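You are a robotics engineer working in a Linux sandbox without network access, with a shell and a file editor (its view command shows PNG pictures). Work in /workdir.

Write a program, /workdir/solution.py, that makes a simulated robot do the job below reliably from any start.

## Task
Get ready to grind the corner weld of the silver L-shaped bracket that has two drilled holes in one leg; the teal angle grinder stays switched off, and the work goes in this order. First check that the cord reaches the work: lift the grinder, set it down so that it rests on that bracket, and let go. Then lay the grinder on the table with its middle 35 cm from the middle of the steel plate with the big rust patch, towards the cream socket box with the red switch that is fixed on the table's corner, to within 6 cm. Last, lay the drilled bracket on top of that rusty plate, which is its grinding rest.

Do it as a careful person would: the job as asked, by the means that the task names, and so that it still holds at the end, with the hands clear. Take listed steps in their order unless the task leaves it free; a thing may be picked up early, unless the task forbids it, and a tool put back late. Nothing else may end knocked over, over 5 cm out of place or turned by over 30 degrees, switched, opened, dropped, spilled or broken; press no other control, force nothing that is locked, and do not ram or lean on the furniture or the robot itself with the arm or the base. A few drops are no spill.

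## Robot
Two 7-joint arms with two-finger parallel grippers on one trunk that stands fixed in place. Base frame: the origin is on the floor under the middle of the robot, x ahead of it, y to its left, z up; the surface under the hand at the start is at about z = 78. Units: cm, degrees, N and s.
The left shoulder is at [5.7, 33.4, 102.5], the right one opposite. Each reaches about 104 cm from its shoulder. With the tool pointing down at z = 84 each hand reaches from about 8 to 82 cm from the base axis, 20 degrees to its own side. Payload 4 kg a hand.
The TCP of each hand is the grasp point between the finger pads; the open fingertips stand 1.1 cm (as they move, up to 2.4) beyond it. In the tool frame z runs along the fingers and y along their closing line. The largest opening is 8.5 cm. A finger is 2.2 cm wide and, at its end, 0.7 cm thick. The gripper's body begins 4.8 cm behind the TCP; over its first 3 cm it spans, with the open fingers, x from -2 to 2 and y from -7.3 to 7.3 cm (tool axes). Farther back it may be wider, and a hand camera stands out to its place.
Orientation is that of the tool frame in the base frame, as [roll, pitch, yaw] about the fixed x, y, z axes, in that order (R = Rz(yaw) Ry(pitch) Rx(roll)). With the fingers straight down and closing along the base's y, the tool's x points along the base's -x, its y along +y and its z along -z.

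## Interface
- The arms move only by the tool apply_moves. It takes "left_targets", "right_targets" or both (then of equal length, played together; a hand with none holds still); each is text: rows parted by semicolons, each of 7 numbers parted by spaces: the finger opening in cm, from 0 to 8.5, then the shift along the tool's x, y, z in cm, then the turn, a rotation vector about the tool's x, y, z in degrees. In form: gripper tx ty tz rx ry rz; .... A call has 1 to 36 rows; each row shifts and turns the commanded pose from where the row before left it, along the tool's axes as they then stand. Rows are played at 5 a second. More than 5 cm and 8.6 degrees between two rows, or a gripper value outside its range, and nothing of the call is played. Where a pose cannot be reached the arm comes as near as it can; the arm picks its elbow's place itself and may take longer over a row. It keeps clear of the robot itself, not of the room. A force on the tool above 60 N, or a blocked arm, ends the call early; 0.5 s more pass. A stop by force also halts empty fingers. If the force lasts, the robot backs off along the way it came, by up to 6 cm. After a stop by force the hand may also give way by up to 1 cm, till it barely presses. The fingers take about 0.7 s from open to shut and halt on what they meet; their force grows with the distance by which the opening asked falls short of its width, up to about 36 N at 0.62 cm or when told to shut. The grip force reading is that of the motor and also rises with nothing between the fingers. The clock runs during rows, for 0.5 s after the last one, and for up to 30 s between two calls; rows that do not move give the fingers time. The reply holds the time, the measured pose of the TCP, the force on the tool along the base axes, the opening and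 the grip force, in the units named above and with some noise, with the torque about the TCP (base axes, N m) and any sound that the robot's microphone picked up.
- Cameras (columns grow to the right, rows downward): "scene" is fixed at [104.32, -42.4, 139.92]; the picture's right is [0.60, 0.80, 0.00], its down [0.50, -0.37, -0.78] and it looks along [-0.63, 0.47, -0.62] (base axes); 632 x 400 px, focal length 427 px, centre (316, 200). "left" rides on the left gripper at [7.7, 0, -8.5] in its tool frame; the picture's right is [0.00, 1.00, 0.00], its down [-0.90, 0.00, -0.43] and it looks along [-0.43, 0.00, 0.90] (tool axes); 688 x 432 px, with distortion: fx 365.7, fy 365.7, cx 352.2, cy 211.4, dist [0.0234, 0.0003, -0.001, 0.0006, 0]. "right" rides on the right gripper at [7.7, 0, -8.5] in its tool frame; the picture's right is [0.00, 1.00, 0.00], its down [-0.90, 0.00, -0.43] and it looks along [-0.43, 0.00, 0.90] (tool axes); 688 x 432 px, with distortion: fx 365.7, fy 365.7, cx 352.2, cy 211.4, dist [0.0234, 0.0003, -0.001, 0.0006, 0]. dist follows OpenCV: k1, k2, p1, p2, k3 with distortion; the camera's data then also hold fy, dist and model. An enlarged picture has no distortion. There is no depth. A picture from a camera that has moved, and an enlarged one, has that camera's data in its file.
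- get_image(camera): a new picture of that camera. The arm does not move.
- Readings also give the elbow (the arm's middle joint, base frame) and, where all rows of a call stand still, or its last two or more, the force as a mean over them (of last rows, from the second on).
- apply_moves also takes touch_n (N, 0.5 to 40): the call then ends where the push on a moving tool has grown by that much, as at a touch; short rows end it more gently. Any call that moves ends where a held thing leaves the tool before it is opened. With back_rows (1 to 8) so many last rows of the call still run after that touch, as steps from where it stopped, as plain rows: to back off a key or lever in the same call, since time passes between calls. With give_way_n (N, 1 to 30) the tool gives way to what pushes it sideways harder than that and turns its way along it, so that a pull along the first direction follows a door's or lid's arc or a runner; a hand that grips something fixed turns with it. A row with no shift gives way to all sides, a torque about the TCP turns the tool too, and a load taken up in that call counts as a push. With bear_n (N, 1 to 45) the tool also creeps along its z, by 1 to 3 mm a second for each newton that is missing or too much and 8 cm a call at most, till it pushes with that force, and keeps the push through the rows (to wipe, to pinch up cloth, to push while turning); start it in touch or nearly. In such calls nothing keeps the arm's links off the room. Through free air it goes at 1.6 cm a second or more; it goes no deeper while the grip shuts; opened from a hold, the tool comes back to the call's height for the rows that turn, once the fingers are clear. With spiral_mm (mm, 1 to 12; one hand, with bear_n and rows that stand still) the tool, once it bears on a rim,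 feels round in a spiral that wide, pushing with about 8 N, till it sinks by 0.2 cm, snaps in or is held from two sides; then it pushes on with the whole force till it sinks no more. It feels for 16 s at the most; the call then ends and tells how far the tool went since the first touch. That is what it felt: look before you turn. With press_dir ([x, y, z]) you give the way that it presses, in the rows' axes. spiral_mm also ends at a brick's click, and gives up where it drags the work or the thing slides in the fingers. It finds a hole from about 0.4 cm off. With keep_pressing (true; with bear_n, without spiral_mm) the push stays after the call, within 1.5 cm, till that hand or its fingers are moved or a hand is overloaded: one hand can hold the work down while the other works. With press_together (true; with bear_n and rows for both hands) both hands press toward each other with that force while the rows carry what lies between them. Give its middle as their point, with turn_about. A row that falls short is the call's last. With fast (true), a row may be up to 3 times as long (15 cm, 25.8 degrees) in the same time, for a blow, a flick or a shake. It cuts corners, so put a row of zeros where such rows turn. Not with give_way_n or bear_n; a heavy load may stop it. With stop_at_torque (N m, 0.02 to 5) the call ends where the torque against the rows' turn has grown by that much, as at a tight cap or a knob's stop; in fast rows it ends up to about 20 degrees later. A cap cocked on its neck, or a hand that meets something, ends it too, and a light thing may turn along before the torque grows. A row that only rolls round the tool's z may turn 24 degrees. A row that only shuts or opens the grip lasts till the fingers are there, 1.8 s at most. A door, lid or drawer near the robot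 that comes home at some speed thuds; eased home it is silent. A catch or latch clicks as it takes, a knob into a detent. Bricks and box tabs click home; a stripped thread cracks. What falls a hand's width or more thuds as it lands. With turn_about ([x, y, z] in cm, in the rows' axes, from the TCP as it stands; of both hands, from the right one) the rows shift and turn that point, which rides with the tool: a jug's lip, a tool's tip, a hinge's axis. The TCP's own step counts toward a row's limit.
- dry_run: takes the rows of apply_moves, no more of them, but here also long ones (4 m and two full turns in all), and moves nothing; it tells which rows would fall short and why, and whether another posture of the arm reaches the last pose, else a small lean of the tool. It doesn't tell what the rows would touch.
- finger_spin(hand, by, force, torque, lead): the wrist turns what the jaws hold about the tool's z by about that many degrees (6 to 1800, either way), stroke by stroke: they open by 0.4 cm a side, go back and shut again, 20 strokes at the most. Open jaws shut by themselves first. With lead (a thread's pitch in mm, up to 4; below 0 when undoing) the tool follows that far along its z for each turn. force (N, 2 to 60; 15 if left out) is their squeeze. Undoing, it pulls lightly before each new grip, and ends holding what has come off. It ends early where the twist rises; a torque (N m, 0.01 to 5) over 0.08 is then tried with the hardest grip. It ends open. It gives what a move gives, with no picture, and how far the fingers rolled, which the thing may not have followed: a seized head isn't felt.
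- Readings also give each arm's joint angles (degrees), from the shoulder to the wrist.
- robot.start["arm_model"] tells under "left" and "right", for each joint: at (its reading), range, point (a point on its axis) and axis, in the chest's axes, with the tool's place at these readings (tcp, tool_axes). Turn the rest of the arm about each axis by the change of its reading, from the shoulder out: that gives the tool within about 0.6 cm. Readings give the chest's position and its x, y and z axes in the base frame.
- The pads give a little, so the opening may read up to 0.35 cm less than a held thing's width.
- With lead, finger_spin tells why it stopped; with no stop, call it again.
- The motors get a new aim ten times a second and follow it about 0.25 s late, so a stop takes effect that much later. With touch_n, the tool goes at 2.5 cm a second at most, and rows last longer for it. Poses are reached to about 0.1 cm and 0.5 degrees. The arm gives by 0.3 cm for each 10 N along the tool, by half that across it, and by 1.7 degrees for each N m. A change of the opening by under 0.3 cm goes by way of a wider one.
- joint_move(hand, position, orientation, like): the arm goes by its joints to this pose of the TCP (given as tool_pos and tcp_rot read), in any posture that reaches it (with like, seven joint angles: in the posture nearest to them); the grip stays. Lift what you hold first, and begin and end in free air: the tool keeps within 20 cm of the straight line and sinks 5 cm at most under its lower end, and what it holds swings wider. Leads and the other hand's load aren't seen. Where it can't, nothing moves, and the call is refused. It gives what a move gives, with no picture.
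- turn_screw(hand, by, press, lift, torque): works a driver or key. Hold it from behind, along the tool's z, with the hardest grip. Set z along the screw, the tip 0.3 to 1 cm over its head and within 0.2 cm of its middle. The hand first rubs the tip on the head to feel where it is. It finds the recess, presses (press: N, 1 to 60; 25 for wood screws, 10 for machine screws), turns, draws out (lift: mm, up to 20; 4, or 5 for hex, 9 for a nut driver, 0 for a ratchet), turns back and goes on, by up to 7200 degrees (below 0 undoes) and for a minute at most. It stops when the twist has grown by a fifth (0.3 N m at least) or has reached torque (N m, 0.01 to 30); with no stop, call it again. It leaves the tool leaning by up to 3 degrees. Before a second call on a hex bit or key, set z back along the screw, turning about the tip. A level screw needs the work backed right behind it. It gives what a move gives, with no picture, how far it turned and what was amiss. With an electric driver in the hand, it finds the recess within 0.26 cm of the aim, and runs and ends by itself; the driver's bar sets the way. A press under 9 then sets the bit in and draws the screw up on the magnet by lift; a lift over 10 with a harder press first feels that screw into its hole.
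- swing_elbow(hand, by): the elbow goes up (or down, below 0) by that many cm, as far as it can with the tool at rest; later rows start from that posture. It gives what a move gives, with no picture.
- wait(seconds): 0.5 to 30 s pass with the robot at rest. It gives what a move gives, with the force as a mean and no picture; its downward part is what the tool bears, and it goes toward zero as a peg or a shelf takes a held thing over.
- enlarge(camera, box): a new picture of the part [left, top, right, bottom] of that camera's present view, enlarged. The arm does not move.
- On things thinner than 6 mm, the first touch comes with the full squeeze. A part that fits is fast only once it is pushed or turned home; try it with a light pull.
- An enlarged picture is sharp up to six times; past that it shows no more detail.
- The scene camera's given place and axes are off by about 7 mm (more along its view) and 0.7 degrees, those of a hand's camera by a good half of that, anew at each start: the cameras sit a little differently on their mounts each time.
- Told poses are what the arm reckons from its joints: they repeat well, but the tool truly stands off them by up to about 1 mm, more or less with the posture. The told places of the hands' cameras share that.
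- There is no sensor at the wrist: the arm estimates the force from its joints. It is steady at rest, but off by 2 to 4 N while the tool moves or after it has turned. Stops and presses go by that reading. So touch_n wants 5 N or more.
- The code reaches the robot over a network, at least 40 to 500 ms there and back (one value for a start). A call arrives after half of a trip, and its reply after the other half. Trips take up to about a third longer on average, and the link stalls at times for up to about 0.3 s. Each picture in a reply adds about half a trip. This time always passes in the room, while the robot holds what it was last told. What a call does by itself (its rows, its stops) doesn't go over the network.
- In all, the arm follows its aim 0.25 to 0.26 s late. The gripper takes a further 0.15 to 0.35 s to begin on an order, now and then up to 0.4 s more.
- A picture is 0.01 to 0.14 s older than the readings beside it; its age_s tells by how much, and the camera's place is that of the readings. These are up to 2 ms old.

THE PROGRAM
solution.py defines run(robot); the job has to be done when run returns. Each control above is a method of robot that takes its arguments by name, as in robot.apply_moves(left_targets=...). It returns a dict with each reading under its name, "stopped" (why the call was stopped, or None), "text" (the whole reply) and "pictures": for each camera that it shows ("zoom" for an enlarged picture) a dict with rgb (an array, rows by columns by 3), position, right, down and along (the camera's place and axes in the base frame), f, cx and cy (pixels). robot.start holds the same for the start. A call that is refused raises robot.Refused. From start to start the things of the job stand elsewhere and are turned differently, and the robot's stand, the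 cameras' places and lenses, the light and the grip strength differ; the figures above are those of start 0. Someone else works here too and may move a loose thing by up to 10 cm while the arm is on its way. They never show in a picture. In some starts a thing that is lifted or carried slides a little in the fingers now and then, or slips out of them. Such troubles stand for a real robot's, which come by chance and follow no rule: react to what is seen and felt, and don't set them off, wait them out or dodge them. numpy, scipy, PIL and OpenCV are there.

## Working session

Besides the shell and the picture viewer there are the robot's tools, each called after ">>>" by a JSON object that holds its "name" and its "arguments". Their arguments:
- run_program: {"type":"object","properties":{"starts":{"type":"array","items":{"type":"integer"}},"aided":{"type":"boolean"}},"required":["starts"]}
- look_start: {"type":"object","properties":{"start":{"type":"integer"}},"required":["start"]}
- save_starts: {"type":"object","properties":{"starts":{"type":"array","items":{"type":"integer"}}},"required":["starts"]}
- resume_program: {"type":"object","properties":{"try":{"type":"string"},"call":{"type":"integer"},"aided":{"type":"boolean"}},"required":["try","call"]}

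Start 0 reads:
time: 0.0
left_tool_pos: [47.95, 25.62, 101.36]
left_tcp_rot: [-180.0, 0.1, 179.9]
left_contact_force: [0.0, 0.0, 0.0]
left_ft_torque: [0.0, 0.0, 0.0]
left_gripper_width: 8.51
left_grasp_force: 0.0
left_joint angles: [-34.9, 39.4, -79.7, 89.7, 39.0, 83.6, 133.1]
left_elbow: [26.9, 48.9, 135.4]
right_tool_pos: [52.21, -15.12, 102.48]
right_tcp_rot: [180.0, 0.1, -180.0]
right_contact_force: [0.0, 0.0, 0.0]
right_ft_torque: [0.0, 0.0, 0.0]
right_gripper_width: 8.51
right_grasp_force: 0.0
right_joint angles: [-1.1, 31.5, -38.4, 74.8, 19.2, 80.1, 143.5]
right_elbow: [27.6, -34.13, 138.61]
chest position: [-0.01, -0.0, 102.48]
chest axes: [[1.0, -0.0002, 0.0], [0.0002, 1.0, 0.0], [0.0, 0.0, 1.0]]
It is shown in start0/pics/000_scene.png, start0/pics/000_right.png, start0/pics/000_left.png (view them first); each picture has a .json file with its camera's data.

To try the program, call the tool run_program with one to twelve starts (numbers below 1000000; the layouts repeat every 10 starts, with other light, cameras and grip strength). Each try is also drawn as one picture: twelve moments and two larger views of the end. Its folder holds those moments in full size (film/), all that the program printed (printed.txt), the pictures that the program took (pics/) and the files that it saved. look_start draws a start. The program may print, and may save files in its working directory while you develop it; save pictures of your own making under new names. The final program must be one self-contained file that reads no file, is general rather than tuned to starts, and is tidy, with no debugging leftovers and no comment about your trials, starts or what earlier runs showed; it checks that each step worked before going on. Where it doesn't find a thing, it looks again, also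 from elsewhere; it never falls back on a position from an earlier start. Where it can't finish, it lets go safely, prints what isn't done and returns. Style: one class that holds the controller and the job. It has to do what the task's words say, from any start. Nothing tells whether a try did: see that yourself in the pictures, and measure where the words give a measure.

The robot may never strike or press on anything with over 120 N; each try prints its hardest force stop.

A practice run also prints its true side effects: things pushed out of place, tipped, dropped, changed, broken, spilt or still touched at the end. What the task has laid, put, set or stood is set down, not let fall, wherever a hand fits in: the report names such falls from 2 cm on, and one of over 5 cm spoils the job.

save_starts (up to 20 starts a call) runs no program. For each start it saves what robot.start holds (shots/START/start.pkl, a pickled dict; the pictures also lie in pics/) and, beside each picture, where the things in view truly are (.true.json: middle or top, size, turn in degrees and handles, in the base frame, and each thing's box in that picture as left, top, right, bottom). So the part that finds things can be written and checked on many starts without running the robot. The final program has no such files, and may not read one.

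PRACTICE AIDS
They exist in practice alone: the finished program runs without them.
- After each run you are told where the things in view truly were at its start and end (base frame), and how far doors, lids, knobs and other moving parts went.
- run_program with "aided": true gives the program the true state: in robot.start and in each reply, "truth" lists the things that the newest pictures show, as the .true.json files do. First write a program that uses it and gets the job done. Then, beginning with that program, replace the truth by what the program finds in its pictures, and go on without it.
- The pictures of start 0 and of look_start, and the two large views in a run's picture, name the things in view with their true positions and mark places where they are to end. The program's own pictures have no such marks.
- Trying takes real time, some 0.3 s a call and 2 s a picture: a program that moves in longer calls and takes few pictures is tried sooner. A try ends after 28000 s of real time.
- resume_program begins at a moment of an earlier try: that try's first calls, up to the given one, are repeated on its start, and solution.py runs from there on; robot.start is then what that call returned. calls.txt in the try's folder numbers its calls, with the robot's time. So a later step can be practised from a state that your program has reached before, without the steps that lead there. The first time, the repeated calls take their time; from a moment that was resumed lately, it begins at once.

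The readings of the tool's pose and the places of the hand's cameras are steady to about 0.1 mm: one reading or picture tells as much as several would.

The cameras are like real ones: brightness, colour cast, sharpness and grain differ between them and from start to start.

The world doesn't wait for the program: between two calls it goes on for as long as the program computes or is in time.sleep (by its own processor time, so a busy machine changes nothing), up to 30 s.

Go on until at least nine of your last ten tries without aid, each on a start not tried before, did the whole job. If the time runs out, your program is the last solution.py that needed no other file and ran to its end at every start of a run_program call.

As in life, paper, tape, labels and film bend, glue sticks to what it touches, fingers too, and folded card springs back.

```bash
cd /workdir; ls -laR . | head -50; cat start0/pics/*.json; nproc; python3 -c "import cv2, scipy, numpy; print(cv2.__version__, scipy.__version__, numpy.__version__)"; pip list 2>/dev/null
```

```text
.:
total 16
drwxr-xr-x  4 agent agent 4096 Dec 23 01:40 .
drwxr-xr-x 22 root  root  4096 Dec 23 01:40 ..
drwxr-xr-x  2 agent agent 4096 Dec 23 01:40 pics
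drwxr-xr-x  3 agent agent 4096 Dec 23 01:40 start0

./pics:
total 8
drwxr-xr-x 2 agent agent 4096 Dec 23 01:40 .
drwxr-xr-x 4 agent agent 4096 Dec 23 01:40 ..

./start0:
total 12
drwxr-xr-x 3 agent agent 4096 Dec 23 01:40 .
drwxr-xr-x 4 agent agent 4096 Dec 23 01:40 ..
drwxr-xr-x 2 agent agent 4096 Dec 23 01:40 pics

./start0/pics:
total 1288
drwxr-xr-x 2 agent agent   4096 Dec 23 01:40 .
drwxr-xr-x 3 agent agent   4096 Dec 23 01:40 ..
-rw-r--r-- 1 agent agent    271 Jan  1  1970 000_left.json
-rw-r--r-- 1 agent agent 418681 Jan  1  1970 000_left.png
-rw-r--r-- 1 agent agent    273 Jan  1  1970 000_right.json
-rw-r--r-- 1 agent agent 423334 Jan  1  1970 000_right.png
-rw-r--r-- 1 agent agent    194 Jan  1  1970 000_scene.json
-rw-r--r-- 1 agent agent 450157 Jan  1  1970 000_scene.png
{"position": [40.24, 25.54, 109.81], "right": [0.0006, 1.0, -0.0017], "down": [0.9024, 0.0002, 0.4309], "along": [0.4309, -0.0018, -0.9024], "f": 365.7, "cx": 352.2, "cy": 211.4, "fy": 365.7, "dist": [0.0234, 0.0003, -0.001, 0.0006, 0], "model": "radial", "age_s": 0.019}{"position": [44.46, -15.16, 110.85], "right": [0.0003, 1.0, -0.0001], "down": [0.9025, -0.0003, 0.4307], "along": [0.4307, -0.0001, -0.9025], "f": 365.7, "cx": 352.2, "cy": 211.4, "fy": 365.7, "dist": [0.0234, 0.0003, -0.001, 0.0006, 0], "model": "radial", "age_s": 0.028}{"position": [104.32, -42.4, 139.92], "right": [0.5986, 0.801, 0.0], "down": [0.4985, -0.3726, -0.7827], "along": [-0.627, 0.4686, -0.6224], "f": 427.2, "cx": 316.0, "cy": 200.0, "age_s": 0.042}2
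4.12.0 1.16.1 2.3.5
```

View /workdir/start0/pics/000_scene.png

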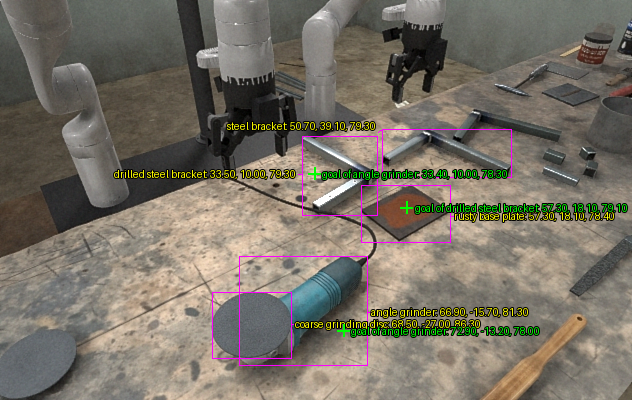

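View /workdir/start0/pics/000_right.png

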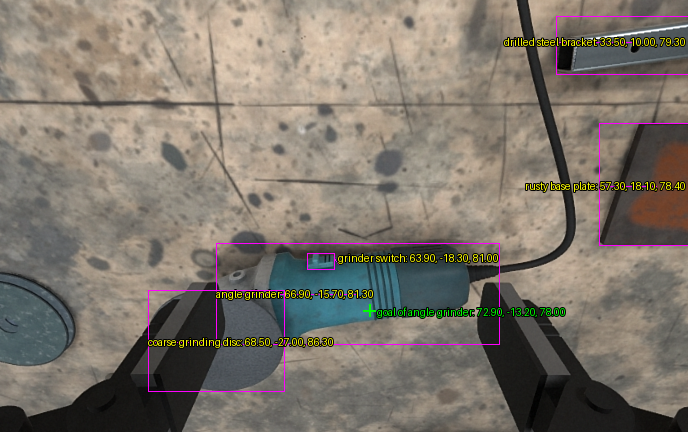

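View /workdir/start0/pics/000_left.png

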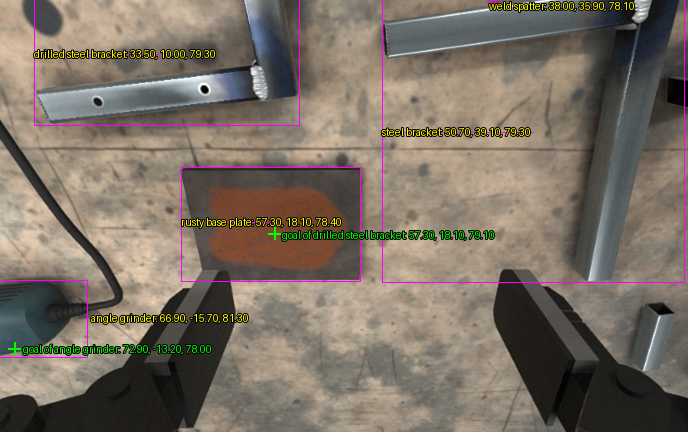

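>>> {"name": "save_starts", "arguments": {"starts": [0,1,2,3,4,5,6,7,8,9,10,11,12,13,14,15,16,17,18,19]}}

```text
shots/0: start.pkl, pics/000_scene.true.json, pics/000_right.true.json, pics/000_left.true.json
shots/1: start.pkl, pics/000_scene.true.json, pics/000_right.true.json, pics/000_left.true.json
shots/2: start.pkl, pics/000_scene.true.json, pics/000_right.true.json, pics/000_left.true.json
shots/3: start.pkl, pics/000_scene.true.json, pics/000_right.true.json, pics/000_left.true.json
shots/4: start.pkl, pics/000_scene.true.json, pics/000_right.true.json, pics/000_left.true.json
shots/5: start.pkl, pics/000_scene.true.json, pics/000_right.true.json, pics/000_left.true.json
shots/6: start.pkl, pics/000_scene.true.json, pics/000_right.true.json, pics/000_left.true.json
shots/7: start.pkl, pics/000_scene.true.json, pics/000_right.true.json, pics/000_left.true.json
shots/8: start.pkl, pics/000_scene.true.json, pics/000_right.true.json, pics/000_left.true.json
shots/9: start.pkl, pics/000_scene.true.json, pics/000_right.true.json, pics/000_left.true.json
shots/10: start.pkl, pics/000_scene.true.json, pics/000_right.true.json, pics/000_left.true.json
shots/11: start.pkl, pics/000_scene.true.json, pics/000_right.true.json, pics/000_left.true.json
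shots/12: start.pkl, pics/000_scene.true.json, pics/000_right.true.json, pics/000_left.true.json
shots/13: start.pkl, pics/000_scene.true.json, pics/000_right.true.json, pics/000_left.true.json
shots/14: start.pkl, pics/000_scene.true.json, pics/000_right.true.json, pics/000_left.true.json
shots/15: start.pkl, pics/000_scene.true.json, pics/000_right.true.json, pics/000_left.true.json
shots/16: start.pkl, pics/000_scene.true.json, pics/000_right.true.json, pics/000_left.true.json
shots/17: start.pkl, pics/000_scene.true.json, pics/000_right.true.json, pics/000_left.true.json
shots/18: start.pkl, pics/000_scene.true.json, pics/000_right.true.json, pics/000_left.true.json
shots/19: start.pkl, pics/000_scene.true.json, pics/000_right.true.json, pics/000_left.true.json
```

```bash
cd /workdir; ls shots/0/pics; for c in scene right left; do cat shots/0/pics/000_$c.true.json; echo; done; python3 -c "
import pickle
s=pickle.load(open('shots/0/start.pkl','rb'))
for k,v in s.items():
    if k=='pictures':
        for c,p in v.items(): print(c,{a:(b if a!='rgb' else b.shape) for a,b in p.items()})
    else: print(k,':',v)
"
python3 -c "
import cv2,numpy as np
for n,r in enumerate([range(0,6),range(6,12)]):
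    ims=[cv2.imread(f'shots/{i}/pics/000_scene.png') for i in r]
    print([i.shape for i in ims])
    ims=[cv2.resize(i,(632,400)) for i in ims]
    cv2.imwrite(f'pics/m{n}.png',np.vstack([np.hstack(ims[i:i+2]) for i in (0,2,4)]))
"
```

```text
000_left.json
000_left.png
000_left.true.json
000_right.json
000_right.png
000_right.true.json
000_scene.json
000_scene.png
000_scene.true.json
{"time_s": 0.0, "things": [{"name": "angle grinder", "centre": [66.9, -15.7, 81.3], "size": [29.0, 7.6, 7.1], "yaw": -82.0, "tilt": 2, "foot_top_z": [77.1, 85.4], "box": [239, 256, 367, 365]}, {"name": "drilled steel bracket", "centre": [33.5, 10.0, 79.3], "size": [19.4, 25.2, 2.9], "yaw": -83.0, "tilt": 1, "foot_top_z": [77.7, 80.9], "box": [302, 136, 377, 215]}, {"name": "work table", "top": [60.0, 5.0, 78.0], "size": [144.0, 76.0], "yaw": -90.0}, {"name": "rusty base plate", "centre": [57.3, 18.1, 78.4], "size": [16.0, 12.0, 0.8], "yaw": -90.0, "tilt": 0, "foot_top_z": [78.0, 78.8], "box": [361, 185, 450, 242]}, {"name": "grinder switch", "centre": [63.9, -18.3, 81.0], "handles": [[63.4, -18.7, 81.0]], "moves": "slides", "axis": [0.14, -0.99, 0.04], "now": -0.0, "shut_open": [0.0, 1.0]}, {"name": "coarse grinding disc", "centre": [68.5, -27.0, 86.3], "size": [11.5, 11.5, 1.8], "yaw": -82.0, "tilt": 2, "foot_top_z": [85.1, 87.4], "box": [212, 292, 291, 358]}, {"name": "weld spatter", "centre": [38.0, 35.9, 78.1], "size": [0.8, 0.6, 0.3], "yaw": -130.0, "tilt": 0, "foot_top_z": [78.0, 78.3]}, {"name": "steel bracket", "centre": [50.7, 39.1, 79.3], "size": [20.0, 25.2, 2.9], "yaw": -83.0, "tilt": 1, "foot_top_z": [77.7, 80.9], "box": [382, 129, 511, 177]}]}
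{"time_s": 0.0, "things": [{"name": "angle grinder", "centre": [66.9, -15.7, 81.3], "size": [29.0, 7.6, 7.1], "yaw": -82.0, "tilt": 2, "foot_top_z": [77.1, 85.4], "box": [216, 243, 499, 344]}, {"name": "drilled steel bracket", "centre": [33.5, 10.0, 79.3], "size": [19.4, 25.2, 2.9], "yaw": -83.0, "tilt": 1, "foot_top_z": [77.7, 80.9], "box": [556, 16, 715, 74]}, {"name": "work table", "top": [60.0, 5.0, 78.0], "size": [144.0, 76.0], "yaw": -90.0}, {"name": "rusty base plate", "centre": [57.3, 18.1, 78.4], "size": [16.0, 12.0, 0.8], "yaw": -90.0, "tilt": 0, "foot_top_z": [78.0, 78.8], "box": [599, 123, 713, 245]}, {"name": "grinder switch", "centre": [63.9, -18.3, 81.0], "handles": [[63.4, -18.7, 81.0]], "moves": "slides", "axis": [0.14, -0.99, 0.04], "now": -0.0, "shut_open": [0.0, 1.0], "box": [307, 253, 334, 269]}, {"name": "coarse grinding disc", "centre": [68.5, -27.0, 86.3], "size": [11.5, 11.5, 1.8], "yaw": -82.0, "tilt": 2, "foot_top_z": [85.1, 87.4], "box": [148, 290, 284, 391]}, {"name": "weld spatter", "centre": [38.0, 35.9, 78.1], "size": [0.8, 0.6, 0.3], "yaw": -130.0, "tilt": 0, "foot_top_z": [78.0, 78.3]}, {"name": "steel bracket", "centre": [50.7, 39.1, 79.3], "size": [20.0, 25.2, 2.9], "yaw": -83.0, "tilt": 1, "foot_top_z": [77.7, 80.9]}]}
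{"time_s": 0.0, "things": [{"name": "angle grinder", "centre": [66.9, -15.7, 81.3], "size": [29.0, 7.6, 7.1], "yaw": -82.0, "tilt": 2, "foot_top_z": [77.1, 85.4], "box": [-7, 280, 87, 357]}, {"name": "drilled steel bracket", "centre": [33.5, 10.0, 79.3], "size": [19.4, 25.2, 2.9], "yaw": -83.0, "tilt": 1, "foot_top_z": [77.7, 80.9], "box": [34, -16, 299, 125]}, {"name": "work table", "top": [60.0, 5.0, 78.0], "size": [144.0, 76.0], "yaw": -90.0}, {"name": "rusty base plate", "centre": [57.3, 18.1, 78.4], "size": [16.0, 12.0, 0.8], "yaw": -90.0, "tilt": 0, "foot_top_z": [78.0, 78.8], "box": [181, 167, 360, 281]}, {"name": "grinder switch", "centre": [63.9, -18.3, 81.0], "handles": [[63.4, -18.7, 81.0]], "moves": "slides", "axis": [0.14, -0.99, 0.04], "now": -0.0, "shut_open": [0.0, 1.0]}, {"name": "coarse grinding disc", "centre": [68.5, -27.0, 86.3], "size": [11.5, 11.5, 1.8], "yaw": -82.0, "tilt": 2, "foot_top_z": [85.1, 87.4]}, {"name": "weld spatter", "centre": [38.0, 35.9, 78.1], "size": [0.8, 0.6, 0.3], "yaw": -130.0, "tilt": 0, "foot_top_z": [78.0, 78.3], "box": [489, -11, 498, 0]}, {"name": "steel bracket", "centre": [50.7, 39.1, 79.3], "size": [20.0, 25.2, 2.9], "yaw": -83.0, "tilt": 1, "foot_top_z": [77.7, 80.9], "box": [382, -17, 684, 282]}]}
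stopped : None
text : time: 0.0
left_tool_pos: [47.95, 25.62, 101.36]
left_tcp_rot: [-180.0, 0.1, 179.9]
left_contact_force: [0.0, 0.0, 0.0]
left_ft_torque: [0.0, 0.0, 0.0]
left_gripper_width: 8.51
left_grasp_force: 0.0
left_joint angles: [-34.9, 39.4, -79.7, 89.7, 39.0, 83.6, 133.1]
left_elbow: [26.9, 48.9, 135.4]
right_tool_pos: [52.21, -15.12, 102.48]
right_tcp_rot: [180.0, 0.1, -180.0]
right_contact_force: [0.0, 0.0, 0.0]
right_ft_torque: [0.0, 0.0, 0.0]
right_gripper_width: 8.51
right_grasp_force: 0.0
right_joint angles: [-1.1, 31.5, -38.4, 74.8, 19.2, 80.1, 143.5]
right_elbow: [27.6, -34.13, 138.61]
chest position: [-0.01, -0.0, 102.48]
chest axes: [[1.0, -0.0002, 0.0], [0.0002, 1.0, 0.0], [0.0, 0.0, 1.0]]
time : 0.0
left_tool_pos : [47.95, 25.62, 101.36]
left_tcp_rot : [-180.0, 0.1, 179.9]
left_contact_force : [0.0, 0.0, 0.0]
left_ft_torque : [0.0, 0.0, 0.0]
left_gripper_width : 8.51
left_grasp_force : 0.0
left_joint angles : [-34.9, 39.4, -79.7, 89.7, 39.0, 83.6, 133.1]
left_elbow : [26.9, 48.9, 135.4]
right_tool_pos : [52.21, -15.12, 102.48]
right_tcp_rot : [180.0, 0.1, -180.0]
right_contact_force : [0.0, 0.0, 0.0]
right_ft_torque : [0.0, 0.0, 0.0]
right_gripper_width : 8.51
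right_grasp_force : 0.0
right_joint angles : [-1.1, 31.5, -38.4, 74.8, 19.2, 80.1, 143.5]
right_elbow : [27.6, -34.13, 138.61]
chest position : [-0.01, -0.0, 102.48]
chest axes : [[1.0, -0.0002, 0.0], [0.0002, 1.0, 0.0], [0.0, 0.0, 1.0]]
scene {'position': array([104.32, -42.4 , 139.92]), 'right': array([0.5986, 0.801 , 0.    ]), 'down': array([ 0.4985, -0.3726, -0.7827]), 'along': array([-0.627 ,  0.4686, -0.6224]), 'f': 427.2, 'cx': 316.0, 'cy': 200.0, 'age_s': 0.042, 'rgb': (400, 632, 3)}
right {'position': array([ 44.46, -15.16, 110.85]), 'right': array([ 3.e-04,  1.e+00, -1.e-04]), 'down': array([ 9.025e-01, -3.000e-04,  4.307e-01]), 'along': array([ 4.307e-01, -1.000e-04, -9.025e-01]), 'f': 365.7, 'cx': 352.2, 'cy': 211.4, 'fy': 365.7, 'dist': array([ 0.0234,  0.0003, -0.001 ,  0.0006,  0.    ]), 'model': 'radial', 'age_s': 0.028, 'rgb': (432, 688, 3)}
left {'position': array([ 40.24,  25.54, 109.81]), 'right': array([ 6.0e-04,  1.0e+00, -1.7e-03]), 'down': array([9.024e-01, 2.000e-04, 4.309e-01]), 'along': array([ 0.4309, -0.0018, -0.9024]), 'f': 365.7, 'cx': 352.2, 'cy': 211.4, 'fy': 365.7, 'dist': array([ 0.0234,  0.0003, -0.001 ,  0.0006,  0.    ]), 'model': 'radial', 'age_s': 0.019, 'rgb': (432, 688, 3)}
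arm_model : {'left': {'at': [-34.86, 39.45, -79.68, 89.71, 38.99, 83.61, 133.11], 'range': [[-175.0, 175.0], [-126.0, 126.0], [-175.0, 175.0], [2.0, 145.0], [-175.0, 175.0], [-117.0, 117.0], [-175.0, 175.0]], 'point': [[6.0, 33.0, -12.84], [5.69, 33.44, 0.0], [16.3, 41.61, 16.25], [26.93, 48.88, 32.89], [40.74, 33.37, 31.0], [47.92, 25.66, 29.83], [47.93, 25.64, 13.09]], 'axis': [[0.0, 0.0, -1.0], [-0.5716, 0.8205, 0.0], [0.5214, 0.3632, 0.7722], [0.5209, 0.5813, -0.6251], [0.6786, -0.7263, -0.1099], [0.7307, 0.6827, 0.0003], [0.0011, -0.0008, -1.0]], 'slides': [False, False, False, False, False, False, False], 'tcp': [47.94, 25.63, -1.12], 'tool_axes': [[-1.0, 0.001, -0.0011], [0.001, 1.0, -0.0008], [0.0011, -0.0008, -1.0]]}, 'right': {'at': [-1.07, 31.48, -38.45, 74.78, 19.25, 80.11, 143.54], 'range': [[-175.0, 175.0], [-126.0, 126.0], [-175.0, 175.0], [2.0, 145.0], [-175.0, 175.0], [-117.0, 117.0], [-175.0, 175.0]], 'point': [[6.0, -33.0, -12.84], [5.99, -33.54, 0.0], [16.96, -34.38, 17.94], [27.62, -34.08, 36.09], [43.81, -21.38, 32.74], [52.2, -15.17, 30.93], [52.2, -15.14, 14.19]], 'axis': [[0.0, 0.0, 1.0], [0.0187, 0.9998, 0.0], [-0.5221, 0.0098, -0.8529], [-0.5155, 0.793, 0.3247], [-0.7927, -0.5852, 0.1706], [-0.5939, 0.8045, -0.0001], [-0.001, -0.0005, 1.0]], 'slides': [False, False, False, False, False, False, False], 'tcp': [52.22, -15.13, -0.02], 'tool_axes': [[-1.0, 0.0005, -0.001], [0.0005, 1.0, 0.0005], [0.001, 0.0005, -1.0]]}}
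[(400, 632, 3), (400, 632, 3), (400, 632, 3), (400, 632, 3), (400, 632, 3), (400, 632, 3)]
[(400, 632, 3), (400, 632, 3), (400, 632, 3), (400, 632, 3), (400, 632, 3), (400, 632, 3)]
```

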